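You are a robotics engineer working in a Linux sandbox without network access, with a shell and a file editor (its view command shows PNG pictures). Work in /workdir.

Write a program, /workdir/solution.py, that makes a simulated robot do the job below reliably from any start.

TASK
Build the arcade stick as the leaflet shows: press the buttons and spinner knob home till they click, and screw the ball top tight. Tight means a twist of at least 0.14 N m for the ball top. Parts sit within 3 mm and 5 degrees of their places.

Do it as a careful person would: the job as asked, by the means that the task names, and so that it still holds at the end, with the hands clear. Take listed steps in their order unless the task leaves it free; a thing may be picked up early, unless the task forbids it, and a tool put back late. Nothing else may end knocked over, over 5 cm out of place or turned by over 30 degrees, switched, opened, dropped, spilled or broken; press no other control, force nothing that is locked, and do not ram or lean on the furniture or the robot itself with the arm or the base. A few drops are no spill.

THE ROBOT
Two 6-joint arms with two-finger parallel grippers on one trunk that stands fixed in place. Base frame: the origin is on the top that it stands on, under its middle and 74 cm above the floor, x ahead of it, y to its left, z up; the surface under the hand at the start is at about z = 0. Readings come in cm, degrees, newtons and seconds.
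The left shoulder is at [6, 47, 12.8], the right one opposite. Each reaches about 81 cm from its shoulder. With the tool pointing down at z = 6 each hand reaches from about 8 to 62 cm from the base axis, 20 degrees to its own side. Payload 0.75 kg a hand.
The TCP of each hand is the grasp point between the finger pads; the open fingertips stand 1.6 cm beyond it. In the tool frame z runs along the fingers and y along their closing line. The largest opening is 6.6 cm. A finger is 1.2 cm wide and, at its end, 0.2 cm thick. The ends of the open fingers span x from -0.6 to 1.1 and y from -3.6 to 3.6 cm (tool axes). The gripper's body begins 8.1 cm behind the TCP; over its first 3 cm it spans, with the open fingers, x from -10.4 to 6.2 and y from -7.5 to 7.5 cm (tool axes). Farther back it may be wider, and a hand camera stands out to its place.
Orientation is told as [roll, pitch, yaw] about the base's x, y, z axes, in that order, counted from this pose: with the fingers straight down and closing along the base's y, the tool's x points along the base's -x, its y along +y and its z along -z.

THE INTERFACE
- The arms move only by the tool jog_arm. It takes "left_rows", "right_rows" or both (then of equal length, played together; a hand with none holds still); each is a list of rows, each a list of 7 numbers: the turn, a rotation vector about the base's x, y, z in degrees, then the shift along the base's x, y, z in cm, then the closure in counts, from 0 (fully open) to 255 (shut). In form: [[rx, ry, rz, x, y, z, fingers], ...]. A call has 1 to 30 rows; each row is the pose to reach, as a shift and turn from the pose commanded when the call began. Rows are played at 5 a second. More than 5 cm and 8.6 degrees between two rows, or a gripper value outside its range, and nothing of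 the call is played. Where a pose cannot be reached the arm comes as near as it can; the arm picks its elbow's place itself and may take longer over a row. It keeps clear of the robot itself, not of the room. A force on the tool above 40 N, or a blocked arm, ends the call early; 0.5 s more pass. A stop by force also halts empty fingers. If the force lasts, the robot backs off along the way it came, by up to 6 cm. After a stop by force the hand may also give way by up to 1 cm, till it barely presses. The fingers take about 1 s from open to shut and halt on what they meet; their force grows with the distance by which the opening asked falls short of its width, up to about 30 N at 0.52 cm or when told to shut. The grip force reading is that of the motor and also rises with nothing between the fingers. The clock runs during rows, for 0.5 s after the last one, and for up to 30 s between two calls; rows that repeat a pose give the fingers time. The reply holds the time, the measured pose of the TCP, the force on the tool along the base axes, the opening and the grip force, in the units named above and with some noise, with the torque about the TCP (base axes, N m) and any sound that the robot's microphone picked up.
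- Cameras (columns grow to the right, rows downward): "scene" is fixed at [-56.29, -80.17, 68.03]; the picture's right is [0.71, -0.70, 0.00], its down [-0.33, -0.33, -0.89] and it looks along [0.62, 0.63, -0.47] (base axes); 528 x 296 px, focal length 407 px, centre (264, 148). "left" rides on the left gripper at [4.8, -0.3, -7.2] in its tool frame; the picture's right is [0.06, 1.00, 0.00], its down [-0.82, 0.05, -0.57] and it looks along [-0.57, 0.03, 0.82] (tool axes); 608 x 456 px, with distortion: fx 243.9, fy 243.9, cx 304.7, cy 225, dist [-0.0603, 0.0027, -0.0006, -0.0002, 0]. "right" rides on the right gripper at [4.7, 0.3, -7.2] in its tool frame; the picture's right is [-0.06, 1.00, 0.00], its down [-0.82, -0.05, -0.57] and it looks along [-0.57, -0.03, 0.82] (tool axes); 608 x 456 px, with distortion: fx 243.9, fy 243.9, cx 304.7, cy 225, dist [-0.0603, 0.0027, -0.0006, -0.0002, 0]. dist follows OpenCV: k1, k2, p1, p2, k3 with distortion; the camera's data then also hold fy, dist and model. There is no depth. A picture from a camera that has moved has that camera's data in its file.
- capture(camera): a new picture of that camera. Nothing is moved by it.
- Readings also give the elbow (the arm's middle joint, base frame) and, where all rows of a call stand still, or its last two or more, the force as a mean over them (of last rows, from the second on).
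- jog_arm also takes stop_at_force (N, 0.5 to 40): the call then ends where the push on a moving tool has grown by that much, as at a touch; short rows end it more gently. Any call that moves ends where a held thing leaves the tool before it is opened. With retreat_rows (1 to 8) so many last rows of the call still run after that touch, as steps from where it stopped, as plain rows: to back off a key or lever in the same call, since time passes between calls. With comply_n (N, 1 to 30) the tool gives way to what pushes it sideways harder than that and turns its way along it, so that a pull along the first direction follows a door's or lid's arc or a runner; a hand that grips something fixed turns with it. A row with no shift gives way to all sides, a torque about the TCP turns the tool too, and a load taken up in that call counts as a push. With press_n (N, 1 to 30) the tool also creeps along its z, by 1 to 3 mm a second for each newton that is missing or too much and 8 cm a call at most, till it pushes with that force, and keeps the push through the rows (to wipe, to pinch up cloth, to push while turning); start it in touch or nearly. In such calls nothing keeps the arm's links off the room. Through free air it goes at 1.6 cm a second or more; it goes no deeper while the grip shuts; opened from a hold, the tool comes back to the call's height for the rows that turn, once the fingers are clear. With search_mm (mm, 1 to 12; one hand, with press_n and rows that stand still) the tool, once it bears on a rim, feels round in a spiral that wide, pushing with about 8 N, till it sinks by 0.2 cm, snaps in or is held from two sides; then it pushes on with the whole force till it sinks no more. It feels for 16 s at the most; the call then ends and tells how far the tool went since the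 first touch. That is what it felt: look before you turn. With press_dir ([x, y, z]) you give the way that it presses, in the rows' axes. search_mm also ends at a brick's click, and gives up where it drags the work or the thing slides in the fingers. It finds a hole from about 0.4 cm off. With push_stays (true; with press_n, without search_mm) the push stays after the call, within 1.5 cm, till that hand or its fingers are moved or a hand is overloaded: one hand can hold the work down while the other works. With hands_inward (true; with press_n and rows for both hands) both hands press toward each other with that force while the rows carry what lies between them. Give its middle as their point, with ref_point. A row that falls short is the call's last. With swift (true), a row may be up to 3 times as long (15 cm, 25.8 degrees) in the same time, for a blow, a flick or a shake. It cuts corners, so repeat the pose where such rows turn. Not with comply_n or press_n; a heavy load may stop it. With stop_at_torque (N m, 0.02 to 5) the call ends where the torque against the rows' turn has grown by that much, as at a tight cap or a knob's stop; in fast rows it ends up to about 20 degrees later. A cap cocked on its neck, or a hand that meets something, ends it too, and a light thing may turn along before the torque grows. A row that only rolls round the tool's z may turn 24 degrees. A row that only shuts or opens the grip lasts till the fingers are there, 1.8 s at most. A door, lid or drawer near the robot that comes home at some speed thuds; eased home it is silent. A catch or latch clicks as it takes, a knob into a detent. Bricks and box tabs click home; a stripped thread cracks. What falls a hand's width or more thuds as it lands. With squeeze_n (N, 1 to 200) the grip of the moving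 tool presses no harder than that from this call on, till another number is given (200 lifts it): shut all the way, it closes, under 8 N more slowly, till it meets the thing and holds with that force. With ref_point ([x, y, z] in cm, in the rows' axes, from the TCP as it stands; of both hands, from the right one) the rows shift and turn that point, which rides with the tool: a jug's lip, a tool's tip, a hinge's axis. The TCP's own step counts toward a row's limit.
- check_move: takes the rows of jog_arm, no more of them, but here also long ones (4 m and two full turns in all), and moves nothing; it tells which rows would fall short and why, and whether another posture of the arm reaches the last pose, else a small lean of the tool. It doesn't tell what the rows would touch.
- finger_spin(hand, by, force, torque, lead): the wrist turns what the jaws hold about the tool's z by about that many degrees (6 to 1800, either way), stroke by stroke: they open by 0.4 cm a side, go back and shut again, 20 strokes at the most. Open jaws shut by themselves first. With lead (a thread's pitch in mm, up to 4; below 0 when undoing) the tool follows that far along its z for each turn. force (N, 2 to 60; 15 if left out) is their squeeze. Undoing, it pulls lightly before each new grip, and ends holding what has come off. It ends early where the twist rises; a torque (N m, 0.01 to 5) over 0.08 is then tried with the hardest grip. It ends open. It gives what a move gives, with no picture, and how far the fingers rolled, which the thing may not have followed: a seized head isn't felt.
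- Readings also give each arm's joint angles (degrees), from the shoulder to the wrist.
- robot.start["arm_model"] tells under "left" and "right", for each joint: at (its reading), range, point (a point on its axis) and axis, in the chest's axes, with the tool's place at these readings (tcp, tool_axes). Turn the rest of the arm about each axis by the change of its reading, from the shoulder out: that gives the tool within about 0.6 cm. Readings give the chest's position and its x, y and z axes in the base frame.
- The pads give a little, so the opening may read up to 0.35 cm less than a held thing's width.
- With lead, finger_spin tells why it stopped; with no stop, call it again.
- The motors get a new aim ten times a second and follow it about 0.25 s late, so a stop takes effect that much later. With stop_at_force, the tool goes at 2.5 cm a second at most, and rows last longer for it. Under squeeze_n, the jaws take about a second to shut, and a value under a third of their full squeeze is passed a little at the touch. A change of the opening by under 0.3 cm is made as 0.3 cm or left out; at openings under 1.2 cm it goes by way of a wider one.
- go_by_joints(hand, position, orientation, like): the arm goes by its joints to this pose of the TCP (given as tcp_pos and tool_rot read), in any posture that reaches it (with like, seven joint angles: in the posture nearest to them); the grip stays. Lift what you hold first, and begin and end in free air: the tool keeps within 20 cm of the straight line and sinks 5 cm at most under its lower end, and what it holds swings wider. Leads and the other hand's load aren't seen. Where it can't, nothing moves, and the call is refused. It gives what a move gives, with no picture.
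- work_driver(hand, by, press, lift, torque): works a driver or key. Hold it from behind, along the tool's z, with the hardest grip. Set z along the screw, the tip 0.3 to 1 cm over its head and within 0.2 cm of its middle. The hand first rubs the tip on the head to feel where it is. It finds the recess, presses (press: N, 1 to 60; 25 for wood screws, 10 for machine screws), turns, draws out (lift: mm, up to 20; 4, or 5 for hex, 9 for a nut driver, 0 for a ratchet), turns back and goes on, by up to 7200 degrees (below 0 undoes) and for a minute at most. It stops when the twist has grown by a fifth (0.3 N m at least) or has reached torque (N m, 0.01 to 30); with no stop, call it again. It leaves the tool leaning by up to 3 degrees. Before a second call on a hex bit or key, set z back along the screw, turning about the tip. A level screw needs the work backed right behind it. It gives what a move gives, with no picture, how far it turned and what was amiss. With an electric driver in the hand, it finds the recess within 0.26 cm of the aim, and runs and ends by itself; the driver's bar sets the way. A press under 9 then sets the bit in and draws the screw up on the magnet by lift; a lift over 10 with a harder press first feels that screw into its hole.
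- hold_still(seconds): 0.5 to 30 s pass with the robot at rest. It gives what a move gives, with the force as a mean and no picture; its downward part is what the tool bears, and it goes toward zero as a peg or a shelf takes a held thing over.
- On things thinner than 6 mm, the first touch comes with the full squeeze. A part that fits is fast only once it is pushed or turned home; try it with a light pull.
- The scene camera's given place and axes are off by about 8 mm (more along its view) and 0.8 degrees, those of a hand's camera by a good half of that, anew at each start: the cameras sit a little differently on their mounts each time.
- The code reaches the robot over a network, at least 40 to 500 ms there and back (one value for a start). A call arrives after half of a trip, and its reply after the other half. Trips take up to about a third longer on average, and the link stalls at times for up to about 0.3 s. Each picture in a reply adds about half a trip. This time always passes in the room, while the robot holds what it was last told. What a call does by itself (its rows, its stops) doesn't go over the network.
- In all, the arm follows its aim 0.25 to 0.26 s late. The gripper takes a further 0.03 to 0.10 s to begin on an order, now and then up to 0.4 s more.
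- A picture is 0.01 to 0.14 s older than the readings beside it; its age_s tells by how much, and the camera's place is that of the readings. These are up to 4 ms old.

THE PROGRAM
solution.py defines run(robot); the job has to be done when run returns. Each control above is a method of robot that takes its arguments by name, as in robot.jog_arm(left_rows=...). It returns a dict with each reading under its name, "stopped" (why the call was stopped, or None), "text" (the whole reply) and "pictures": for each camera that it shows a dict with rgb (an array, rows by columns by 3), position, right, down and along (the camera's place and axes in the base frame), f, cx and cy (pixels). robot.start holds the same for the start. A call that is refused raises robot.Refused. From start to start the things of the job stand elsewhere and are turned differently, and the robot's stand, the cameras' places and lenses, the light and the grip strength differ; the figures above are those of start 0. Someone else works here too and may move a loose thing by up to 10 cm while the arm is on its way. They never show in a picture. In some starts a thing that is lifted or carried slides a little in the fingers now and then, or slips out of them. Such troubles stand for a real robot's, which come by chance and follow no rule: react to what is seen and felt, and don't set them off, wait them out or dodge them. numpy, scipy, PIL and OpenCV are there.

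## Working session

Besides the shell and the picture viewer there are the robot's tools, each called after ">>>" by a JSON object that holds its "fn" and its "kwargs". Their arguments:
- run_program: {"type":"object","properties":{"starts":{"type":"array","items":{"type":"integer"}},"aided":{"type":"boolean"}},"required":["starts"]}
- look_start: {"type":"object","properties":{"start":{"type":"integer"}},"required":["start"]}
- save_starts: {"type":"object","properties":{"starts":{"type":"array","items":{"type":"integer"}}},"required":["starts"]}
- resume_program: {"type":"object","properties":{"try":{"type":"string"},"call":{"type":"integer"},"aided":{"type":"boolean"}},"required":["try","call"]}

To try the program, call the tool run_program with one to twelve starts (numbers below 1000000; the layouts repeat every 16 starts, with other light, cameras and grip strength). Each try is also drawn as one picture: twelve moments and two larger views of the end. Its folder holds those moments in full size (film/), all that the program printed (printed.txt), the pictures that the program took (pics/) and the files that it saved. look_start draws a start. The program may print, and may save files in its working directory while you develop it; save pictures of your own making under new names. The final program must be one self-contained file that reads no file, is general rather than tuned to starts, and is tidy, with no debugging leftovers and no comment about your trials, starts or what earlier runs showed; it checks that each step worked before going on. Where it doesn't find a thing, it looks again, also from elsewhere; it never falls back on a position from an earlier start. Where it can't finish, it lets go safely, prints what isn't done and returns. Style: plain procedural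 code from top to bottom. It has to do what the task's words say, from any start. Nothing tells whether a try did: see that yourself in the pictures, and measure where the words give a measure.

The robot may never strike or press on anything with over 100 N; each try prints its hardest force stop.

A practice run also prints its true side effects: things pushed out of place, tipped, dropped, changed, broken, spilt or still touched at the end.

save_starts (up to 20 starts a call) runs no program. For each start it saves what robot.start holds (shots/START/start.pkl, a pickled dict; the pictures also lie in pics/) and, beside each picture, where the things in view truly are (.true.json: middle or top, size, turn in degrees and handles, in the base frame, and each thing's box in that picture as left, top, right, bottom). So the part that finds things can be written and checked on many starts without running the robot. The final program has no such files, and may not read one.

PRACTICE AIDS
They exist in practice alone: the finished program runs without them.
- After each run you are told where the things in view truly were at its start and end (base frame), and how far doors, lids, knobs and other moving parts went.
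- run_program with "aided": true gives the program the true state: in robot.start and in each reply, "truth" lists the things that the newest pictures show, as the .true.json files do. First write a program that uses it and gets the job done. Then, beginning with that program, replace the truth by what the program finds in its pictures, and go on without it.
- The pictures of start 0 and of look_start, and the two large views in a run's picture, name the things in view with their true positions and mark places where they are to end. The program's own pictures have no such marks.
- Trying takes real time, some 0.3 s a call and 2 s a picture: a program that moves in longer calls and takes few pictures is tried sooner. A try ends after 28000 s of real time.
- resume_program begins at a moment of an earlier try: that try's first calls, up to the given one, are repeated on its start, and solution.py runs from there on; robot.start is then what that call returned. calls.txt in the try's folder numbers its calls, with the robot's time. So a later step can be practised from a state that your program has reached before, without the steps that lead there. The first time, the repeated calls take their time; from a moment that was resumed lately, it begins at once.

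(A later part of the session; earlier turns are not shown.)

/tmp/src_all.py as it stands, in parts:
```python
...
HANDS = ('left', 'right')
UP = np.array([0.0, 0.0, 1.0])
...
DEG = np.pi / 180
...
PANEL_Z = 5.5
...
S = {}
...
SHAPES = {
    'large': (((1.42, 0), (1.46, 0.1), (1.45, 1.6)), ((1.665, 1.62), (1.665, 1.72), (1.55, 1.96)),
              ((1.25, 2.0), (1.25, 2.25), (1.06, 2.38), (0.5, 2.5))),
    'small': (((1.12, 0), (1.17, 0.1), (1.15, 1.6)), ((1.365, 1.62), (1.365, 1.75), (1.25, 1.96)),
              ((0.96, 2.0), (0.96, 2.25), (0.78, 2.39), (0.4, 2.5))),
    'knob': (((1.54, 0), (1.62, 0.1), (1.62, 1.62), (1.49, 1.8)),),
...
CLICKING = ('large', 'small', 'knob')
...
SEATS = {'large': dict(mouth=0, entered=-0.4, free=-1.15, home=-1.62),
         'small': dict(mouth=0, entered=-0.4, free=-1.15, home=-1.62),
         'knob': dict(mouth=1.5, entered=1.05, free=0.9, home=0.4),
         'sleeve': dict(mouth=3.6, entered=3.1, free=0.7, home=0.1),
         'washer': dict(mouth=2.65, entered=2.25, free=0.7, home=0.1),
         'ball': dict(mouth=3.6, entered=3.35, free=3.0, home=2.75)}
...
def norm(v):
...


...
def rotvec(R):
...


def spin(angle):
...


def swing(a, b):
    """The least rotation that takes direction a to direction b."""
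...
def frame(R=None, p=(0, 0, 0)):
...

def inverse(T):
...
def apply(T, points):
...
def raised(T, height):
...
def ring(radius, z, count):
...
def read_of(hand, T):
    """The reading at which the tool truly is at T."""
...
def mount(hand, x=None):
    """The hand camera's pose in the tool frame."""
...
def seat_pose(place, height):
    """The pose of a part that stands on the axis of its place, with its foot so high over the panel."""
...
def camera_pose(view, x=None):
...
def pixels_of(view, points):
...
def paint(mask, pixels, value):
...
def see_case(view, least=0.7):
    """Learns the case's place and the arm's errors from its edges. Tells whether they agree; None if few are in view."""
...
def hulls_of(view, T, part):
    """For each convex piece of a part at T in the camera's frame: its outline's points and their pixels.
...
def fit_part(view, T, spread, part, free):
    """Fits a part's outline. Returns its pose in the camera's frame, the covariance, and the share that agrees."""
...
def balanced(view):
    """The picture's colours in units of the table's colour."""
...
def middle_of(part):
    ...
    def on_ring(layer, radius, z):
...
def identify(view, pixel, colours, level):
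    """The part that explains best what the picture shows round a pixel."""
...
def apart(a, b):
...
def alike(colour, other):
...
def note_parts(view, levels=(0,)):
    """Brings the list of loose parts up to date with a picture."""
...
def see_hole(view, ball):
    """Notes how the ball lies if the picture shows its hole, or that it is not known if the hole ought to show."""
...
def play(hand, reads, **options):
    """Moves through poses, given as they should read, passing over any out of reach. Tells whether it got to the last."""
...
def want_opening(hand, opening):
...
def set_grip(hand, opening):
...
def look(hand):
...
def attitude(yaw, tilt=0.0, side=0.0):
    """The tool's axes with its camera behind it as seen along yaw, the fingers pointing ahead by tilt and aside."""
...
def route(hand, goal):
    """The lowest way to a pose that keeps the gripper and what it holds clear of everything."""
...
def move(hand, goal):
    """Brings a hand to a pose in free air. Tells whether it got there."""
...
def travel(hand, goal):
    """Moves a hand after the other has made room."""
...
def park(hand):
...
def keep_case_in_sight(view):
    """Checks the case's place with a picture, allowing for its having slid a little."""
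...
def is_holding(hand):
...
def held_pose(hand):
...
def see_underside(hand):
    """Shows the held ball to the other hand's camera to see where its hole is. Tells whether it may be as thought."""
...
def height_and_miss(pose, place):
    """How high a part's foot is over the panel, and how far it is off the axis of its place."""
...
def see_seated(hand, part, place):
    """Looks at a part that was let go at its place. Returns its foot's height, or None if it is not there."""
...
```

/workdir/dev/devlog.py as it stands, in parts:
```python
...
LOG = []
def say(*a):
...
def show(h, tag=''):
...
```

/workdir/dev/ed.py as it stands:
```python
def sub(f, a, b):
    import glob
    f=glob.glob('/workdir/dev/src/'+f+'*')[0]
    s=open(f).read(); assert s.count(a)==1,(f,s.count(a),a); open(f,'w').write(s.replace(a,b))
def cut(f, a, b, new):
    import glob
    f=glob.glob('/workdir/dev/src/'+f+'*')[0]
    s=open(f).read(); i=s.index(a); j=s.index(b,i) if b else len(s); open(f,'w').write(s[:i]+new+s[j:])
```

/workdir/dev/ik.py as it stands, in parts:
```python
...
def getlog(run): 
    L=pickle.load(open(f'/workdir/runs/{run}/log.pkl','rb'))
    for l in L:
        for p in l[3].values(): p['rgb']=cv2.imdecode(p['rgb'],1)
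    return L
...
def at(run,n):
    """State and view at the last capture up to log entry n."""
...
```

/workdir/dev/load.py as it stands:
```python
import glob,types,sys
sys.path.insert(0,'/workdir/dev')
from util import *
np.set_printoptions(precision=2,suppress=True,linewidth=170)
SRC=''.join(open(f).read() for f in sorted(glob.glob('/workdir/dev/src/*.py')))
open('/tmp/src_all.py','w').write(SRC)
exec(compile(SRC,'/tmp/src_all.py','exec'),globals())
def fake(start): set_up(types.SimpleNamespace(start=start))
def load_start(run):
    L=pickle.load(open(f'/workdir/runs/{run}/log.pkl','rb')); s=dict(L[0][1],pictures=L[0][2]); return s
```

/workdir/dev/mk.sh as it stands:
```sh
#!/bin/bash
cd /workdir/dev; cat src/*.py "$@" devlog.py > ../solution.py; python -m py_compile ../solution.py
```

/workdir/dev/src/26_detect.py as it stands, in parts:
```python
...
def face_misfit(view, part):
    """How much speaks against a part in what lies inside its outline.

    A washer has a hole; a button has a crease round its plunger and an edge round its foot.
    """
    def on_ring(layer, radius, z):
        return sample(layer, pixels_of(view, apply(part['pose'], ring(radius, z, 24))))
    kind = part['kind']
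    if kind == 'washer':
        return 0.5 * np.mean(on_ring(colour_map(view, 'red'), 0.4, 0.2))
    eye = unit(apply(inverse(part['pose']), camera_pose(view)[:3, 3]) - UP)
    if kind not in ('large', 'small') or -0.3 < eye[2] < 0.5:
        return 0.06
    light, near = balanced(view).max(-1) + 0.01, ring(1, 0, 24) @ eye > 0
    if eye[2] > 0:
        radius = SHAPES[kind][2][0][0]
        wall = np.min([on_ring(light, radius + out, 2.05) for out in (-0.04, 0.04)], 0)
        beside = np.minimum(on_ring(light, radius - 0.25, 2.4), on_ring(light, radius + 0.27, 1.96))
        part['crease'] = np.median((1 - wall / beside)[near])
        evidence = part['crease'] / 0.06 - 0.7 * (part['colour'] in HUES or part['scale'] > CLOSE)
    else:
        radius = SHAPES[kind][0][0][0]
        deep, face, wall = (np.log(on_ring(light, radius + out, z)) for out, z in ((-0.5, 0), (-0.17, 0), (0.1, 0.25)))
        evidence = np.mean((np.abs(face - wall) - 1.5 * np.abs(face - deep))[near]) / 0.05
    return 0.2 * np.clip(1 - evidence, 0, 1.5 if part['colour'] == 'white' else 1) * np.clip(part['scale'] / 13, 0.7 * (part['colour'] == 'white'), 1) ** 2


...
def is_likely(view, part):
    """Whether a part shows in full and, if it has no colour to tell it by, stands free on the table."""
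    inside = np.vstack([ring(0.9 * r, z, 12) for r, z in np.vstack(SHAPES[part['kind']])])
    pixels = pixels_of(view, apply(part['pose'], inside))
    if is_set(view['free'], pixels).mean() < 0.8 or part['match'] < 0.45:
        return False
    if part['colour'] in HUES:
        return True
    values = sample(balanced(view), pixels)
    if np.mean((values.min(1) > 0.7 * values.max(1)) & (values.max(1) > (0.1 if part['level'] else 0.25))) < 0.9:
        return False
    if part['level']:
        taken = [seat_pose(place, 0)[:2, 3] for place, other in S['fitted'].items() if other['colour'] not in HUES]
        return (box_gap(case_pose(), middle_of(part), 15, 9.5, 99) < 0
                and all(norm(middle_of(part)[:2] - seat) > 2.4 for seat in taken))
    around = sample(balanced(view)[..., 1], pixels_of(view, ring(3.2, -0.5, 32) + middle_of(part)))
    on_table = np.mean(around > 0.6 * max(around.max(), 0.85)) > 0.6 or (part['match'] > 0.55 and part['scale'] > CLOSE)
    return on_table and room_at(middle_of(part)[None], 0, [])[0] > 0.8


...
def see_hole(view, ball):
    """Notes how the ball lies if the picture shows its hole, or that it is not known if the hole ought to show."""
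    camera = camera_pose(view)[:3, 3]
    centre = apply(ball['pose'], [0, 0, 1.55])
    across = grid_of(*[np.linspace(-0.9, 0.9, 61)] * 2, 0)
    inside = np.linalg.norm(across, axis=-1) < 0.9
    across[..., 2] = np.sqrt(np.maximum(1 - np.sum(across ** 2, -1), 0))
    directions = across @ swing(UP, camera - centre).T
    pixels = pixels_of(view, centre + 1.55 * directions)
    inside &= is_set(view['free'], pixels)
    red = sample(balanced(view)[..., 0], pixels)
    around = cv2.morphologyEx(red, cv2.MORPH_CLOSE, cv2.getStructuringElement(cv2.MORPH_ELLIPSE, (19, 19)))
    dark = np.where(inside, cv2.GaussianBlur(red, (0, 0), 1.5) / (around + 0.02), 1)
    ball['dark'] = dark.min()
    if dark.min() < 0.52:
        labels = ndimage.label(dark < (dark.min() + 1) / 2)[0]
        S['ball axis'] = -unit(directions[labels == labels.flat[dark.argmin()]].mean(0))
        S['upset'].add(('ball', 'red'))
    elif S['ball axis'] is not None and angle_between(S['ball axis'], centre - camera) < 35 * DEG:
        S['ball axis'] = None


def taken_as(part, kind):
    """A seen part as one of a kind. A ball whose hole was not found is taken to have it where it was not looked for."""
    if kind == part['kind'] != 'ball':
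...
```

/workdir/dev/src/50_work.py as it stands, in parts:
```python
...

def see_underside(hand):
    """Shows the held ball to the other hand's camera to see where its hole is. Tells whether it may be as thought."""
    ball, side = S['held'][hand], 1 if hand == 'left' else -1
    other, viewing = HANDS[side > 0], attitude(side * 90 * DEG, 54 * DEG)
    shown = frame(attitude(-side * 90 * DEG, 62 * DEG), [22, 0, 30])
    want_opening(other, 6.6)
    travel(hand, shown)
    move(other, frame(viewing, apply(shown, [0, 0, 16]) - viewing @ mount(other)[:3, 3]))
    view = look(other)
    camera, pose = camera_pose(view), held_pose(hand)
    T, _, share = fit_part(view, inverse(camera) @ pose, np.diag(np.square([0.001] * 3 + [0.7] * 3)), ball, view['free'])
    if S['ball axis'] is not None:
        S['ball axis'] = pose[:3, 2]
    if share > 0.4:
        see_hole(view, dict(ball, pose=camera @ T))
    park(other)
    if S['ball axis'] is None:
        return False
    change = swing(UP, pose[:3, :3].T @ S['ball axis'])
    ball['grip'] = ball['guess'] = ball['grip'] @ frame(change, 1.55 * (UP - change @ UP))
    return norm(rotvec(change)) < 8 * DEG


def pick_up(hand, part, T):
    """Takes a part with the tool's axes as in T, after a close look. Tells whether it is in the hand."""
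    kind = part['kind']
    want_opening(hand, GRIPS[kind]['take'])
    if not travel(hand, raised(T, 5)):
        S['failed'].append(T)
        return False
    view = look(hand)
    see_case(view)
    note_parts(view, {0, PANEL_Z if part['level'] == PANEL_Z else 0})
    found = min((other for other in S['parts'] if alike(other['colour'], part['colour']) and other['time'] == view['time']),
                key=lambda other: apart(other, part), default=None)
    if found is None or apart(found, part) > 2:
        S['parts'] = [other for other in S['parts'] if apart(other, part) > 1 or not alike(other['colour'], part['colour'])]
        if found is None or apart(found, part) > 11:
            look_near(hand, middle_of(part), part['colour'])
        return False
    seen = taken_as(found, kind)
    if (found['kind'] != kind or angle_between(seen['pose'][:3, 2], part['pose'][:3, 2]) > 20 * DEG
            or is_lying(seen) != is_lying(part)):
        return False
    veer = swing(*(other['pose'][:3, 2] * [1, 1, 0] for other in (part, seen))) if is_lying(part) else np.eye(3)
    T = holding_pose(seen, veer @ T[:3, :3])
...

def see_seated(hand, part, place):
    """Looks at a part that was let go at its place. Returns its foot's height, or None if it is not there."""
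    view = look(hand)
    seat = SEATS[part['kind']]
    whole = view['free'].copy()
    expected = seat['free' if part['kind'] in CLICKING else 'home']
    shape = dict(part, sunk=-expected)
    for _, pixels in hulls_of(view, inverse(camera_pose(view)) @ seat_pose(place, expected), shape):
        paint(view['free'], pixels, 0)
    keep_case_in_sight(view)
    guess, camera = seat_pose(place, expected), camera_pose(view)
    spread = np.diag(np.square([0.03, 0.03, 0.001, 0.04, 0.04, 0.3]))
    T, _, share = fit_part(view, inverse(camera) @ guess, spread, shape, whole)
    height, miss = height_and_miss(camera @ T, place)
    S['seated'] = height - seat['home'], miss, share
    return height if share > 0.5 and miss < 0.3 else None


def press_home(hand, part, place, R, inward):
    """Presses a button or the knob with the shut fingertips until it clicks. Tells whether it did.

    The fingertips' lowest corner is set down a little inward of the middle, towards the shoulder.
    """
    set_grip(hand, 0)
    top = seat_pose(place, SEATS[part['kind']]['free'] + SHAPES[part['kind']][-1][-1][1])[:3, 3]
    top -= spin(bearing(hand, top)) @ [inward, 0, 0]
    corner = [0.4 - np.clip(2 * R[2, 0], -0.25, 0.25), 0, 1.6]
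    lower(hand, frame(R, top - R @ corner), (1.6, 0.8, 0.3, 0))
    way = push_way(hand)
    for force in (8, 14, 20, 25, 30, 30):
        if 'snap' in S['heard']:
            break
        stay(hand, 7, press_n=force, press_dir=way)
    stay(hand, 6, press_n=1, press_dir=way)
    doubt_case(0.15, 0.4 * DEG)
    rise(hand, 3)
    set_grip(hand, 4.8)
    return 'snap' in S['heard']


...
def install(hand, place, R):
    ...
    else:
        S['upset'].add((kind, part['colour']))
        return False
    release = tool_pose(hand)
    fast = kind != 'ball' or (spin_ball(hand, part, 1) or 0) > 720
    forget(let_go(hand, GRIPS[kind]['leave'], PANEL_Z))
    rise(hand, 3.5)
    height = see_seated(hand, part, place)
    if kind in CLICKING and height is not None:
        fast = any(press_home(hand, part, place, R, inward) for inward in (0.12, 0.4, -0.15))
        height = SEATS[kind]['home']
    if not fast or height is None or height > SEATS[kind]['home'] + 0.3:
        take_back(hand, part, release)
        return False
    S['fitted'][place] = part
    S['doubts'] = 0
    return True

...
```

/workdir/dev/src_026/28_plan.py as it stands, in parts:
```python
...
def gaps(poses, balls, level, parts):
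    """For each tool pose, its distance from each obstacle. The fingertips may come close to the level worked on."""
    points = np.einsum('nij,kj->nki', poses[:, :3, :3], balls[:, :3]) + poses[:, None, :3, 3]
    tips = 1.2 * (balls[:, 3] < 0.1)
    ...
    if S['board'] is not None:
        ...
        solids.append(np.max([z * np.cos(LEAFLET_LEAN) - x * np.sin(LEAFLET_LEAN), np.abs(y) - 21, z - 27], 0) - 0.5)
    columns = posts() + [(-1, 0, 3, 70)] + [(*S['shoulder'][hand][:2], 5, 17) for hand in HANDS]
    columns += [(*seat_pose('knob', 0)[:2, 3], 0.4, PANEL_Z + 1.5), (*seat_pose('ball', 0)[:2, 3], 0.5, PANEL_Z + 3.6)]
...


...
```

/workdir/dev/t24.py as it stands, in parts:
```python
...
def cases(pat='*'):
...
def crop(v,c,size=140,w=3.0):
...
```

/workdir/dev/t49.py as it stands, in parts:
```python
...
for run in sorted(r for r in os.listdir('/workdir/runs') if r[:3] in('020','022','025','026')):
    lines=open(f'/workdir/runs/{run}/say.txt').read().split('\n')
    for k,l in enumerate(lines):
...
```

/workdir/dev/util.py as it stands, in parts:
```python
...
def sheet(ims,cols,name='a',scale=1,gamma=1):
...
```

```bash
cd /workdir/dev; export OMP_NUM_THREADS=1; python - <<'E'
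from ed import *
cut('50','def see_seated','def press_home','''def see_seated(hand, part, place):
    """Looks at a part that was let go at its place. Returns its foot's height, or None if it is not there."""
    view = look(hand)
    seat, whole = SEATS[part['kind']], view['free'].copy()
    shape = dict(part, sunk=-seat['free'])
    guesses = [seat_pose(place, height) for height in (seat['free'], seat['home'] + 0.1)]
    for guess in guesses:
        for _, pixels in hulls_of(view, inverse(camera_pose(view)) @ guess, shape):
            paint(view['free'], pixels, 0)
    keep_case_in_sight(view)
    camera = camera_pose(view)
    spread = np.diag(np.square([0.03, 0.03, 0.001, 0.06, 0.06, 0.3]))
    fits = [fit_part(view, inverse(camera) @ seat_pose(place, guess[2, 3] - PANEL_Z), spread, shape, whole)
            for guess in guesses]
    T, _, share = max(fits, key=lambda fit: fit[2])
    height, miss = height_and_miss(camera @ T, place)
    S['seated'] = height - seat['home'], miss, share
    return height if share > 0.5 and miss < 0.3 else None


''')
sub('50','''    guesses = [seat_pose(place, height) for height in (seat['free'], seat['home'] + 0.1)]
    for guess in guesses:
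        for _, pixels in hulls_of(view, inverse(camera_pose(view)) @ guess, shape):
''','''    heights = seat['free'], seat['home'] + 0.1
    for height in heights:
        for _, pixels in hulls_of(view, inverse(camera_pose(view)) @ seat_pose(place, height), shape):
''')
sub('50','''seat_pose(place, guess[2, 3] - PANEL_Z), spread, shape, whole)
            for guess in guesses]''','''seat_pose(place, height), spread, shape, whole) for height in heights]''')
E
cat > t52.py <<'E'
from ik import *
import os,multiprocessing
G=see_seated.__globals__
def one(run):
    step=None;out=[]
    for l in open(f'/workdir/runs/{run}/say.txt'):
        w=l.split()
        if len(w)>3 and w[2]=='choose': step=eval(l[l.index('('):l.index(') ',l.index('(')) +1].replace('))','))'))
        if len(w)>3 and w[2]=='see_seated':
            v=at(run,int(w[0]));G['look']=lambda h:v;r=see_seated(v['hand'],dict(kind=step[0],colour=step[1]),step[2])
            out.append((step[0],S['seated'],r is not None))
            if r is None or (step[0]=='knob' and S['seated'][0]>.25) or (step[0] not in CLICKING and abs(S['seated'][0])>.2): print(run,w[0],r is not None,np.array(S['seated']),' '.join(w[3:]))
    return out
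R=sum(multiprocessing.Pool(2).map(one,sorted(r for r in os.listdir('/workdir/runs') if r[:3] in('025','026')),1),[])
for k in SHAPES: print(k,np.percentile([r[1] for r in R if r[0]==k],[0,5,50,95,100],axis=0).T.round(2).tolist())
E
python t52.py
```

```text
025_start32 667 True [0.37 0.06 0.67] OK [0.15 0.01 0.89] ('spinn', [36.4, 12.4, 6.9], 0)
025_start37 625 True [0.31 0.09 0.67] OK [0.14 0.04 0.72] ('spinn', [41.5, 12.4, 6.9], 0)
025_start37 662 True [0.29 0.06 0.86] OK [0.02 0.01 0.79] ('shaft', [33.7, 11.8, 6.9], 0)
025_start39 561 True [0.24 0.07 1.  ] OK [0.01 0.01 1. ] ('shaft', [26.3, 19.5, 6.9], 0)
025_start41 631 True [0.25 0.07 0.94] OK [-0.03 0.01 0.87] ('shaft', [37.2, 6.7, 6.9], 0)
026_start44 684 True [0.26 0.07 0.87] OK [-0.02 0.01 0.83] ('shaft', [32.7, 21.6, 6.9], 0)
026_start54 553 False [0.08 0.02 0.2 ] FAIL [0.52 0. 0.13] ('spinn', [31.6, 6.4, 7.2], 90)
026_start62 774 True [0.26 0.07 0.9 ] OK [-0.06 0.01 0.8 ] ('shaft', [33.0, 27.0, 6.9], 0)
025_start34 634 True [0.28 0.04 0.66] OK [0.14 0.02 0.87] ('spinn', [39.4, 5.4, 6.9], 0)
025_start34 669 True [0.37 0.05 0.97] OK [0.08 0.01 0.97] ('shaft', [31.6, 5.1, 6.9], 0)
025_start38 546 True [0.25 0.04 0.68] OK [0.1 0.03 0.91] ('spinn', [33.8, 6.7, 6.9], 0)
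026_start52 687 True [0.24 0.04 1.  ] OK [0.07 0.01 1. ] ('shaft', [34.7, -3.5, 6.9], 0)
026_start63 678 True [0.25 0.06 0.86] OK [0.01 0.03 0.86] ('shaft', [33.6, 16.8, 6.9], 0)
large [[0.04, 0.13, 0.25, 0.3, 0.58], [0.0, 0.01, 0.02, 0.04, 0.06], [0.57, 0.75, 1.0, 1.0, 1.0]]
small [[0.13, 0.15, 0.24, 0.3, 0.56], [0.01, 0.01, 0.02, 0.04, 0.05], [0.83, 0.98, 1.0, 1.0, 1.0]]
knob [[-0.46, -0.15, 0.15, 0.3, 0.37], [0.02, 0.03, 0.05, 0.09, 0.12], [0.2, 0.63, 0.77, 0.9, 0.94]]
sleeve [[0.0, 0.05, 0.18, 0.3, 0.37], [0.02, 0.03, 0.06, 0.08, 0.08], [0.78, 0.81, 0.91, 1.0, 1.0]]
washer [[0.0, 0.0, 0.05, 0.11, 0.12], [0.0, 0.01, 0.06, 0.11, 0.12], [0.92, 0.93, 0.96, 1.0, 1.0]]
ball [[-0.16, -0.16, -0.07, 0.03, 0.08], [0.01, 0.01, 0.03, 0.05, 0.05], [0.79, 0.8, 0.94, 1.0, 1.0]]
```

```bash
cd /workdir/dev; export OMP_NUM_THREADS=1; python - <<'E'
from ed import *
sub('50',"""    shape = dict(part, sunk=-seat['free'])
    heights = seat['free'], seat['home'] + 0.1
""","""    shape = dict(part, sunk=-seat['free'])
    heights = (seat['home'] + 0.1, seat['free']) if part['kind'] in CLICKING else (seat['home'],)
""")
sub('50',"0.001, 0.06, 0.06, 0.3","0.001, 0.04, 0.04, 0.3")
E
python t52.py
```

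```text
025_start32 667 True [0.34 0.04 0.68] OK [0.15 0.01 0.89] ('spinn', [36.4, 12.4, 6.9], 0)
025_start37 625 True [0.27 0.05 0.66] OK [0.14 0.04 0.72] ('spinn', [41.5, 12.4, 6.9], 0)
large [[0.07, 0.15, 0.24, 0.29, 0.59], [0.0, 0.0, 0.01, 0.03, 0.04], [0.54, 0.75, 1.0, 1.0, 1.0]]
small [[0.12, 0.15, 0.21, 0.28, 0.53], [0.0, 0.0, 0.01, 0.02, 0.03], [0.83, 0.96, 1.0, 1.0, 1.0]]
knob [[-0.19, -0.13, 0.14, 0.28, 0.34], [0.01, 0.02, 0.03, 0.05, 0.05], [0.23, 0.58, 0.76, 0.9, 0.94]]
sleeve [[-0.14, -0.09, -0.01, 0.07, 0.08], [0.01, 0.01, 0.01, 0.03, 0.04], [0.74, 0.75, 0.88, 1.0, 1.0]]
washer [[-0.04, -0.04, 0.01, 0.09, 0.1], [0.01, 0.01, 0.05, 0.1, 0.11], [0.92, 0.92, 0.96, 1.0, 1.0]]
ball [[-0.17, -0.17, -0.08, 0.03, 0.07], [0.0, 0.01, 0.02, 0.03, 0.03], [0.8, 0.83, 0.94, 1.0, 1.0]]
```

```bash
cd /workdir/dev; export OMP_NUM_THREADS=1; cat > t53.py <<'E'
from t24 import *
run='026_start54';ims=[]
for n in (553,563,565,567,569,577,579,581,647,649,651,658):
    v=at(run,n);see_case(v);c=np.array([31.0,6.4,7.1]);im=crop(v,c,200,2.6);im=(255*(im/255)**.8).astype(np.uint8)
    cv2.putText(im,'%d %s'%(n,np.round(camera_pose(v)[:3,3]-c).astype(int)),(2,14),0,.45,(255,255,0));ims.append(im)
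sheet(ims,6)
E
python t53.py
```

```text
(no output)
```

View /workdir/pics/a.png

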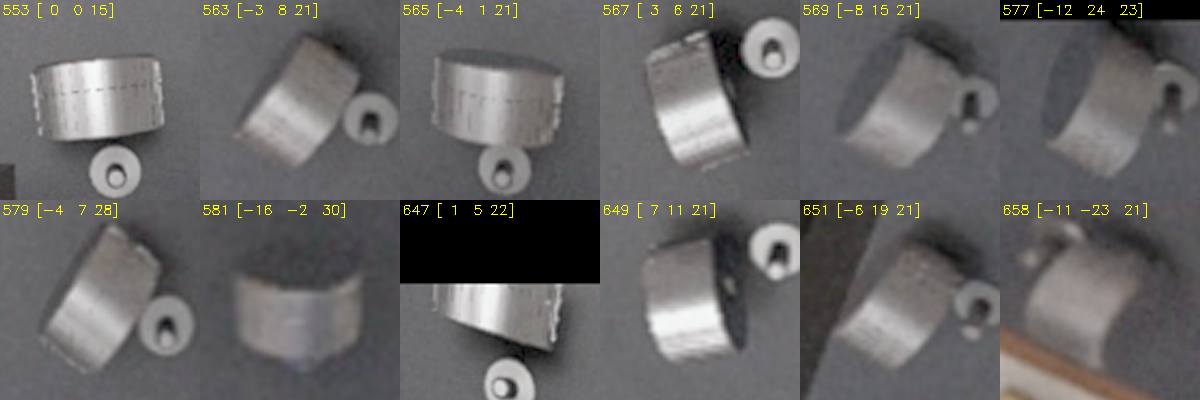

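```bash
cd /workdir/dev; export OMP_NUM_THREADS=1; python - <<'E'
from ed import *
cut('50','def see_underside','def pick_up','''def see_underside(hand):
    """Shows the held ball to the other hand's camera till its hole is seen. Tells whether that may be where it was thought."""
    ball, side = S['held'][hand], 1 if hand == 'left' else -1
    other, viewing = HANDS[side > 0], attitude(side * 90 * DEG, 54 * DEG)
    want_opening(other, 6.6)
    for aside, tilt, roll in ((0, 62, 0), (8, 15, 0), (8, 15, 105), (8, 15, -140)):
        shown = frame(attitude(-side * 90 * DEG, tilt * DEG) @ spin(side * roll * DEG), [22, side * aside, 30])
        if not travel(hand, shown):
            continue
        if not aside:
            move(other, frame(viewing, apply(shown, [0, 0, 16]) - viewing @ mount(other)[:3, 3]))
        view = look(other)
        camera, pose = camera_pose(view), held_pose(hand)
        T, _, share = fit_part(view, inverse(camera) @ pose, np.diag(np.square([0.001] * 3 + [0.7] * 3)), ball, view['free'])
        if S['ball axis'] is not None:
            S['ball axis'] = pose[:3, 2]
        if share > 0.4 and see_hole(view, dict(ball, pose=camera @ T)):
            break
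    park(other)
    if S['ball axis'] is None or not is_holding(hand):
        return False
    change = swing(UP, pose[:3, :3].T @ S['ball axis'])
    ball['grip'] = ball['guess'] = ball['grip'] @ frame(change, 1.55 * (UP - change @ UP))
    return norm(rotvec(change)) < 8 * DEG


''')
sub('50','''        if not travel(hand, shown):
            continue
        if not aside:''','''        travel(hand, shown)
        if not aside:''')
sub('50',"        if share > 0.4 and see_hole(view, dict(ball, pose=camera @ T)):","        if not is_holding(hand) or (share > 0.4 and see_hole(view, dict(ball, pose=camera @ T))):")
sub('26','''    """Notes how the ball lies if the picture shows its hole, or that it is not known if the hole ought to show."""''',
'''    """Tells whether the ball's hole shows. Notes how the ball lies, or that this is not known if the hole ought to show."""''')
sub('26','''        S['ball axis'] = None


def taken_as''','''        S['ball axis'] = None
    return dark.min() < 0.52


def taken_as''')
sub('26','''    A washer has a hole; a button''','''    A washer has a hole and the knob a bore in its underside; a button''')
sub('26','''    if kind not in ('large', 'small') or -0.3 < eye[2] < 0.5:
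        return 0.06
    light, near = balanced(view).max(-1) + 0.01, ring(1, 0, 24) @ eye > 0
''','''    if kind not in CLICKING or -0.3 < eye[2] < (0.3 if kind == 'knob' else 0.5):
        return 0.06
    light, near = balanced(view).max(-1) + 0.01, ring(1, 0, 24) @ eye > 0
    if kind == 'knob':
        inner, outer = (np.log([on_ring(light, radius, 1.8 * (eye[2] > 0)) for radius in radii])
                        for radii in ((0.05, 0.15, 0.25), (0.55, 0.7)))
        part['bore'] = max(inner.max() - outer.max(), outer.min() - inner.min())
        bore = np.clip(part['bore'] / 0.12, 0, 1)
        return 0.06 + 0.3 * (bore if eye[2] > 0 else 1 - bore) * min(part['scale'] / 13, 1) ** 2
''')
sub('28',"[(-1, 0, 3, 70)]","[(-1.5, 0, 4.3, 70)]")
sub('50','''    if not travel(hand, raised(T, 5)):
        S['failed'].append(T)
        return False
''','''    if not travel(hand, raised(T, 5)):
        S['failed'].append(T)
        for other in S['parts']:
            other['tries'] += apart(other, part) < 1
        return False
''')
sub('50','''    if found is None or apart(found, part) > 2:
''','''    if found is None or apart(found, part) > 2:
        S['failed'] += [T] * (found is None)
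''')
E
cat > t54.py <<'E'
from t24 import *
B=[]
for v,T in cases():
    for k,c,tilt in T:
        if k!='knob': continue
        see_case(v);S['upset']=set();p=identify(v,pixels_of(v,c),('grey',),0);B.append((p.get('bore',9),p['scale'],p['match'],p['pose'][2,2]))
B=np.array(B);print(np.percentile(B,[0,10,50,90,100],axis=0).T);print(np.sort(B[:,0])[-8:])
E
python t54.py; python t46.py | grep true; cat t23.py
```

```text
[[-0.15 -0.13 -0.07 -0.    0.03]
 [11.26 12.45 16.18 16.93 18.7 ]
 [ 0.68  0.7   0.88  1.05  1.11]
 [ 1.    1.    1.    1.    1.  ]]
[-0.03 -0.01 -0.01 -0.    0.    0.01  0.01  0.03]
  true 553 grey knob [30.9  6.5  7.1] L5.5 up0.00 m0.88 s17 [1. 0. 0.] True
  true 563 grey knob [30.9  6.4  7.1] L5.5 up0.00 m0.69 s10 [1. 0. 0.] True
  true 565 grey knob [30.9  6.5  7.1] L5.5 up0.00 m0.91 s11 [1. 0. 0.] True
  true 567 grey knob [30.7  6.5  7.1] L5.5 up0.00 m0.69 s11 [-1.  0.  0.] True
  true 569 grey knob [30.9  6.3  7.1] L5.5 up0.00 m0.59 s9 [-1.    0.01  0.  ] True
  true 577 grey knob [30.9  6.5  7.1] L5.5 up0.00 m0.77 s7 [-1.  0.  0.] True
  true 577 grey knob [33.4  6.7  7.1] L5.5 up0.01 m0.29 s7 [0.95 0.33 0.01] False
  true 579 grey knob [30.9  6.6  7.1] L5.5 up0.00 m0.77 s8 [1. 0. 0.] True
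  true 581 grey knob [31.4  6.4  6.4] L5.5 up1.00 m0.60 s7 [ 0. -0.  1.] True
  true 587 grey knob [30.8  6.2  7.1] L5.5 up0.00 m0.57 s5 [-1.  0.  0.] True
  true 596 grey knob [30.9  5.6  7.1] L5.5 up-0.01 m0.52 s5 [-0.33 -0.95 -0.01] False
  true 600 grey knob [30.9  5.7  7.1] L5.5 up-0.00 m0.65 s7 [ 1.  -0.1 -0. ] True
  true 604 grey knob [30.8  6.2  7.1] L5.5 up0.00 m0.54 s7 [-1.  0.  0.] True
  true 647 grey knob [31.   6.4  7.1] L5.5 up0.00 m1.04 s11 [1. 0. 0.] False
  true 649 grey knob [31.   6.5  7.1] L5.5 up0.01 m0.65 s10 [ 1.   -0.04  0.01] False
  true 651 grey knob [31.   6.3  7.1] L5.5 up0.00 m0.56 s8 [1. 0. 0.] True
  true 658 grey knob [31.1  6.7  7.1] L5.5 up0.00 m0.43 s7 [1. 0. 0.] False
from ik import *
import time
LAY=pickle.load(open('lay.pkl','rb'))
KIND={'large':'large','small':'small','spinner':'knob','ball':'ball','shaft':'sleeve','dust':'washer'}
def layout(k):
    fake(pickle.load(open(f'/workdir/shots/{k}/start.pkl','rb')))
    for t in LAY[k]:
        n,c=t['name'],t['centre']
        if 'case' in n: place_case([c[0],c[1],t['yaw']*DEG])
        elif 'leaf' in n: S['leaflet']=frame(spin((t['yaw']+90)*DEG),[c[0],c[1],0])@frame(None,[-9.65,0,0])
        elif 'peg' in n: S['board']=frame(spin(t['yaw']*DEG),[c[0],c[1],0])
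        else:
            kind=KIND[n.split()[0]];lv=PEG_Z if kind=='washer' else 0
            S['parts'].append(dict(kind=kind,colour='red',level=lv,votes=1,pose=resting(kind,c,UP,lv)))
            if kind=='washer' and S['board'] is None: S['board']=frame(spin(t['yaw']*DEG),[c[0],c[1],0])
if __name__=='__main__':
  for k in (list(map(int,sys.argv[1:])) or range(16)):
    layout(k);out=[];t=time.time()
    for kind,colour,place in STEPS:
        p=next((p for p in S['parts'] if p['kind']==kind),None)
        if p is None: out.append('--')
        else:
            r=plan_carry(p,place)
            out.append('NONE' if not r else '%s%s%s%.0f'%(r[0][0],'*' if r[3] is not None else '','s' if abs(r[1][2,1])>.1 else '',S['cost']))
            forget(p)
        S['fitted'][place]=dict(kind=kind,colour=colour)
    print(k,S['leaflet'] is not None,' '.join(out),round(time.time()-t))
```

```bash
cd /workdir/dev; export OMP_NUM_THREADS=1; python - <<'E'
from ed import *
sub('26',"(values.min(1) > 0.7 * values.max(1)) & (values.max(1) > (0.1 if","(values.min(1) > 0.7 * values.max(1) - 0.03) & (values.max(1) > (0.07 if")
E
cat > drop.py <<'E'
# dev only: let parts slip out of the fingers on purpose
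import random
DROPS = {('far', 1), ('near', 3), ('back', 0), ('back', 1), 'knob', 'sleeve', 'washer', 'ball'}
_travel, _do_step = travel, do_step
NOW = {}
def do_step(kind, colour, place):
    NOW['place'] = place
    return _do_step(kind, colour, place)
def travel(hand, goal):
    place = NOW.get('place')
    if place in DROPS and is_holding(hand) and S['busy'] == hand and goal[2, 3] < 20:
        DROPS.discard(place)
        rng = random.Random(int(S['reply']['time_s'] * 100))
        way = route(hand, goal); k = rng.randint(1, len(way))
        play(hand, [read_of(hand, T) for T in way[:k]])
        say(len(LOG) - 1, 'DROP', place, held_pose(hand)[:3, 3], k, len(way))
        set_grip(hand, S['reply'][hand + '_opening'] + 0.45); set_grip(hand, 0)
        return False
    return _travel(hand, goal)
E
python t23.py 0 1 2 3 4 5 6 7 > /tmp/o1 & python t23.py 8 9 10 11 12 13 14 15 > /tmp/o2; wait; cat /tmp/o1 /tmp/o2
```

```text
0 False r1 r0 r2 r5 r0 l*4 r4 r2 l1 l2 l*3 r2 l0 l0 l0 -- 5
1 True r0 r0 r1 r5 r0 r1 r6 r2 r0 l*s7 l*2 r1 l3 l1 l1 l2 5
2 False r0 r0 r1 r4 r0 r1 r5 r2 l*3 l*4 l*2 l*4 l1 l0 l0 -- 5
3 False r2 r0 r2 r5 r0 r1 r4 r*s7 l0 l0 l0 l*3 l1 l0 l0 l1 5
4 True r1 r0 r1 r5 r0 r2 r4 r2 l*2 l*2 r0 l*4 l*4 l*4 l2 l*3 6
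5 False r2 r1 r2 r5 r0 r1 r4 r2 l1 l3 r1 l*3 l0 l0 l0 -- 4
6 False r0 r0 r1 r4 r0 r1 r3 r4 l4 l*4 l*4 l*5 l0 -- l0 l0 5
7 False l0 r2 r5 r7 l0 r1 r4 r2 l0 l0 l0 l1 l0 l0 l0 l*3 5
8 False r*2 r*3 l2 r*6 l2 r2 r5 r2 l1 l2 l3 l5 l0 l1 l0 -- 5
9 False r1 r0 r2 r5 r0 r1 r7 r3 l1 l2 l2 l2 l*5 l1 l0 -- 4
10 False r0 r1 r1 r6 l0 r3 r*7 r*5 l0 l0 l0 l1 l3 l3 l2 l*4 6
11 True r0 r0 r1 r5 r0 r1 -- -- l2 r0 l*2 l*3 l0 -- l0 l0 4
12 False r*2 r*2 l2 r*6 r*2 r2 r5 r2 l0 l1 l1 l2 l0 l0 -- l0 5
13 False r0 r0 r1 r4 r0 r0 r4 r2 l0 l1 l1 l3 l1 l1 l1 l3 4
14 True r*2 r*2 l1 r*6 r*2 r*3 l4 l5 l2 l0 l0 l1 l3 l0 l0 l0 5
15 False r*3 r*2 r*3 r*7 r4 l2 r4 r2 l0 l1 l2 l*4 l0 l0 l0 -- 5
```

```bash
cd /workdir/dev; export OMP_NUM_THREADS=1; python - <<'E'
from ed import *
sub('50','''def press_home(''','''def has_fallen(hand, part, place):
    """Looks whether a part that was let go at its place lies beside it."""
    S['upset'].add((part['kind'], part['colour']))
    view = look(hand)
    note_parts(view, (PANEL_Z,))
    S['parts'] = [other for other in S['parts'] if height_and_miss(frame(None, middle_of(other)), place)[1] > 1.2]
    return any(other['time'] == view['time'] and alike(other['colour'], part['colour']) for other in S['parts'])


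def press_home(''')
sub('50','''    if kind in CLICKING and height is not None:
''','''    if height is None and has_fallen(hand, part, place):
        return False
    if kind in CLICKING and height is not None:
''')
E
./mk.sh drop.py
```

```text
(no output)
```

>>> {"fn": "run_program", "kwargs": {"starts": [64,65,74,67], "aided": true}}

```text
start 64: the program ran to its end; ended at 1288 s after 542 calls; force stops 0; side effects: none; picture: runs/027_start64/film.png
truly, at the start (base frame, cm): arcade stick case middle [29.8, 2.0, 4.6], turned -90.0 degrees; shaft sleeve middle [27.0, 23.0, 1.3], turned 143.0 degrees; dust washer middle [36.9, 33.2, 2.1], turned -113.0 degrees; large arcade button middle [35.9, -19.2, 1.2], turned -164.0 degrees; large arcade button middle [12.8, -3.4, 1.2], turned 25.0 degrees; large arcade button middle [52.4, -26.3, 1.2], turned 15.0 degrees; large arcade button middle [26.0, -18.9, 1.2], turned 171.0 degrees; large arcade button middle [4.1, -30.6, 1.2], turned -27.0 degrees; large arcade button middle [43.6, 7.7, 1.2], turned 101.0 degrees; large arcade button middle [23.1, -32.0, 1.2], turned 27.0 degrees; large arcade button middle [38.1, -33.2, 1.2], turned 86.0 degrees; small arcade button middle [10.9, 29.5, 1.2], turned -159.0 degrees; small arcade button middle [26.7, 35.3, 1.2], turned -54.0 degrees; small arcade button middle [47.1, 31.3, 1.2], turned -7.0 degrees; small arcade button middle [12.0, 11.3, 1.2], turned -17.0 degrees; spinner knob middle [51.1, 43.3, 0.9], turned 29.0 degrees
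truly, at the end (base frame, cm): arcade stick case middle [29.8, 2.0, 4.6], turned -90.0 degrees; shaft sleeve middle [27.0, 23.0, 1.3], turned 143.0 degrees; dust washer middle [36.9, 33.2, 2.1], turned -113.0 degrees; large arcade button middle [30.0, 2.8, 5.2], turned -164.0 degrees; large arcade button middle [26.1, 2.8, 5.2], turned -47.0 degrees; large arcade button middle [27.5, -4.5, 5.2], turned 145.0 degrees; large arcade button middle [27.5, -0.8, 5.2], turned -108.0 degrees; large arcade button middle [31.4, -4.5, 5.2], turned -58.0 degrees; large arcade button middle [31.4, -0.8, 5.2], turned 40.0 degrees; large arcade button middle [30.8, -8.2, 5.2], turned 38.0 degrees; large arcade button middle [26.7, -8.0, 6.3], turned 97.0 degrees; small arcade button middle [10.9, 29.5, 1.2], turned -159.0 degrees; small arcade button middle [26.7, 35.3, 1.2], turned -54.0 degrees; small arcade button middle [47.1, 31.3, 1.2], turned -7.0 degrees; small arcade button middle [12.0, 11.3, 1.2], turned -17.0 degrees; spinner knob middle [51.1, 43.3, 0.9], turned 29.0 degrees
Not done: red large at ('near', 3)
Not done: white small at ('back', 0)
Not done: orange small at ('back', 1)
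Not done: orange small at ('back', 2)
Not done: white small at ('back', 3)
Not done: grey knob at knob
Not done: red sleeve at sleeve
Not done: red washer at washer
Not done: red ball at ball

start 65: the program ran to its end; ended at 2203 s after 1115 calls; force stops 0; side effects: none; picture: runs/027_start65/film.png
truly, at the start (base frame, cm): arcade stick case middle [34.8, -8.0, 4.6], turned -90.0 degrees; dust washer middle [44.3, 22.3, 2.1], turned -92.0 degrees; large arcade button middle [37.6, -31.6, 1.2], turned 102.0 degrees; large arcade button middle [31.6, -30.5, 1.2], turned 148.0 degrees; large arcade button middle [29.9, -37.5, 1.2], turned -128.0 degrees; large arcade button middle [26.9, -44.2, 1.2], turned -157.0 degrees; large arcade button middle [12.9, -23.3, 1.2], turned -71.0 degrees; large arcade button middle [44.4, -40.2, 1.2], turned 169.0 degrees; large arcade button middle [58.7, -35.5, 1.2], turned 127.0 degrees; large arcade button middle [33.9, -44.7, 1.2], turned -174.0 degrees; small arcade button middle [18.1, -5.4, 1.2], turned -173.0 degrees; small arcade button middle [48.5, 3.4, 1.2], turned -158.0 degrees; small arcade button middle [28.8, 28.7, 1.2], turned 127.0 degrees; small arcade button middle [15.4, 2.6, 1.2], turned -80.0 degrees; spinner knob middle [13.4, 29.4, 0.9], turned 21.0 degrees; ball top middle [29.7, 16.4, 1.6], turned -4.0 degrees
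truly, at the end (base frame, cm): arcade stick case middle [34.8, -8.0, 4.6], turned -90.0 degrees; dust washer middle [33.6, 1.7, 5.7], turned 34.0 degrees; large arcade button middle [35.0, -7.2, 5.2], turned 127.0 degrees; large arcade button middle [35.8, -18.2, 5.2], turned 153.0 degrees; large arcade button middle [32.5, -14.5, 5.2], turned -174.0 degrees; large arcade button middle [36.4, -14.5, 5.2], turned -98.0 degrees; large arcade button middle [32.5, -10.8, 5.2], turned 10.0 degrees; large arcade button middle [36.4, -10.8, 5.2], turned -91.0 degrees; large arcade button middle [31.1, -7.2, 5.2], turned 17.0 degrees; large arcade button middle [31.9, -18.2, 5.2], turned 98.0 degrees; small arcade button middle [41.8, -7.2, 5.2], turned -157.0 degrees; small arcade button middle [41.8, -14.5, 5.2], turned 27.0 degrees; small arcade button middle [41.8, -10.8, 5.2], turned 70.0 degrees; small arcade button middle [41.8, -18.2, 5.2], turned 141.0 degrees; spinner knob middle [41.4, 2.4, 6.8], turned -41.0 degrees; ball top middle [33.6, 1.8, 9.9], turned -12.0 degrees

start 74: the program ran to its end; ended at 1683 s after 797 calls; force stops 0; side effects: none; picture: runs/027_start74/film.png
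truly, at the start (base frame, cm): arcade stick case middle [23.7, 1.2, 4.6], turned 108.0 degrees; shaft sleeve middle [43.2, 25.9, 1.3], turned -133.0 degrees; dust washer middle [42.6, 41.6, 2.1], turned -97.0 degrees; large arcade button middle [21.8, -38.7, 1.2], turned -68.0 degrees; large arcade button middle [27.9, -24.2, 1.2], turned 1.0 degrees; large arcade button middle [54.7, -31.0, 1.2], turned 38.0 degrees; large arcade button middle [46.2, -20.8, 1.2], turned 68.0 degrees; large arcade button middle [45.0, 11.3, 1.2], turned 168.0 degrees; large arcade button middle [43.3, -5.8, 1.2], turned 159.0 degrees; large arcade button middle [35.6, -23.9, 1.2], turned -158.0 degrees; large arcade button middle [17.2, -22.9, 1.2], turned -71.0 degrees; small arcade button middle [31.8, 28.9, 1.2], turned 70.0 degrees; small arcade button middle [18.0, 30.1, 1.2], turned 69.0 degrees; small arcade button middle [57.9, 33.3, 1.2], turned -3.0 degrees; small arcade button middle [46.0, 21.1, 1.2], turned 156.0 degrees; spinner knob middle [26.7, 51.0, 0.9], turned 131.0 degrees
truly, at the end (base frame, cm): arcade stick case middle [23.7, 1.2, 4.6], turned 108.0 degrees; shaft sleeve middle [43.2, 25.9, 1.3], turned -133.0 degrees; dust washer middle [42.6, 41.6, 2.1], turned -97.0 degrees; large arcade button middle [23.4, 11.8, 5.2], turned 1.0 degrees; large arcade button middle [27.5, 1.6, 5.2], turned -10.0 degrees; large arcade button middle [23.9, 8.1, 5.2], turned 33.0 degrees; large arcade button middle [20.2, 6.9, 5.2], turned 137.0 degrees; large arcade button middle [25.0, 4.6, 5.2], turned -157.0 degrees; large arcade button middle [21.3, 3.4, 5.2], turned -166.0 degrees; large arcade button middle [19.7, 10.6, 5.2], turned -114.0 degrees; large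 arcade button middle [23.7, 0.4, 5.2], turned -72.0 degrees; small arcade button middle [17.2, -1.7, 5.2], turned 12.0 degrees; small arcade button middle [8.7, 6.7, 1.2], turned -156.0 degrees; small arcade button middle [16.2, 1.8, 5.2], turned -52.0 degrees; small arcade button middle [46.0, 21.1, 1.2], turned 156.0 degrees; spinner knob middle [26.7, 51.0, 0.9], turned 131.0 degrees
Not done: orange small at ('back', 2)
Not done: white small at ('back', 3)
Not done: grey knob at knob
Not done: red sleeve at sleeve
Not done: red washer at washer
Not done: red ball at ball

start 67: the program ran to its end; ended at 1900 s after 899 calls; force stops 0; side effects: none; picture: runs/027_start67/film.png
truly, at the start (base frame, cm): arcade stick case middle [19.8, 7.0, 4.6], turned -90.0 degrees; shaft sleeve middle [-0.2, 28.3, 1.3], turned -97.0 degrees; dust washer middle [28.9, 35.4, 2.1], turned -96.0 degrees; large arcade button middle [7.8, -29.5, 1.2], turned 14.0 degrees; large arcade button middle [34.7, -24.7, 1.2], turned -149.0 degrees; large arcade button middle [29.5, -32.7, 1.2], turned -56.0 degrees; large arcade button middle [13.5, -21.7, 1.2], turned 144.0 degrees; large arcade button middle [22.2, -32.7, 1.2], turned -138.0 degrees; large arcade button middle [17.3, -15.2, 1.2], turned -24.0 degrees; large arcade button middle [32.7, -14.6, 1.2], turned 58.0 degrees; large arcade button middle [5.0, -8.5, 1.2], turned -5.0 degrees; small arcade button middle [-5.7, 25.7, 1.2], turned 120.0 degrees; small arcade button middle [21.1, 34.8, 1.2], turned 11.0 degrees; small arcade button middle [42.8, 38.4, 1.2], turned 43.0 degrees; small arcade button middle [21.9, 47.7, 1.2], turned -9.0 degrees; spinner knob middle [5.3, 21.1, 0.9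], turned 179.0 degrees
truly, at the end (base frame, cm): arcade stick case middle [19.8, 7.0, 4.6], turned -90.0 degrees; shaft sleeve middle [18.6, 16.8, 6.9], turned -49.0 degrees; dust washer middle [18.7, 16.9, 7.9], turned -60.0 degrees; large arcade button middle [16.9, -3.2, 5.2], turned 163.0 degrees; large arcade button middle [20.8, -3.2, 5.2], turned -140.0 degrees; large arcade button middle [21.4, 4.2, 5.2], turned 25.0 degrees; large arcade button middle [17.5, 4.2, 5.2], turned -127.0 degrees; large arcade button middle [21.4, 0.5, 5.2], turned -108.0 degrees; large arcade button middle [17.5, 0.5, 5.2], turned -66.0 degrees; large arcade button middle [16.1, 7.8, 5.2], turned 37.0 degrees; large arcade button middle [20.0, 7.8, 5.2], turned 45.0 degrees; small arcade button middle [26.8, 7.8, 5.2], turned 49.0 degrees; small arcade button middle [26.8, 4.2, 5.2], turned -30.0 degrees; small arcade button middle [26.8, 0.5, 5.2], turned -9.0 degrees; small arcade button middle [26.8, -3.2, 5.2], turned -79.0 degrees; spinner knob middle [26.4, 17.4, 6.8], turned 5.0 degrees
Not done: red washer at washer
Not done: red ball at ball
```

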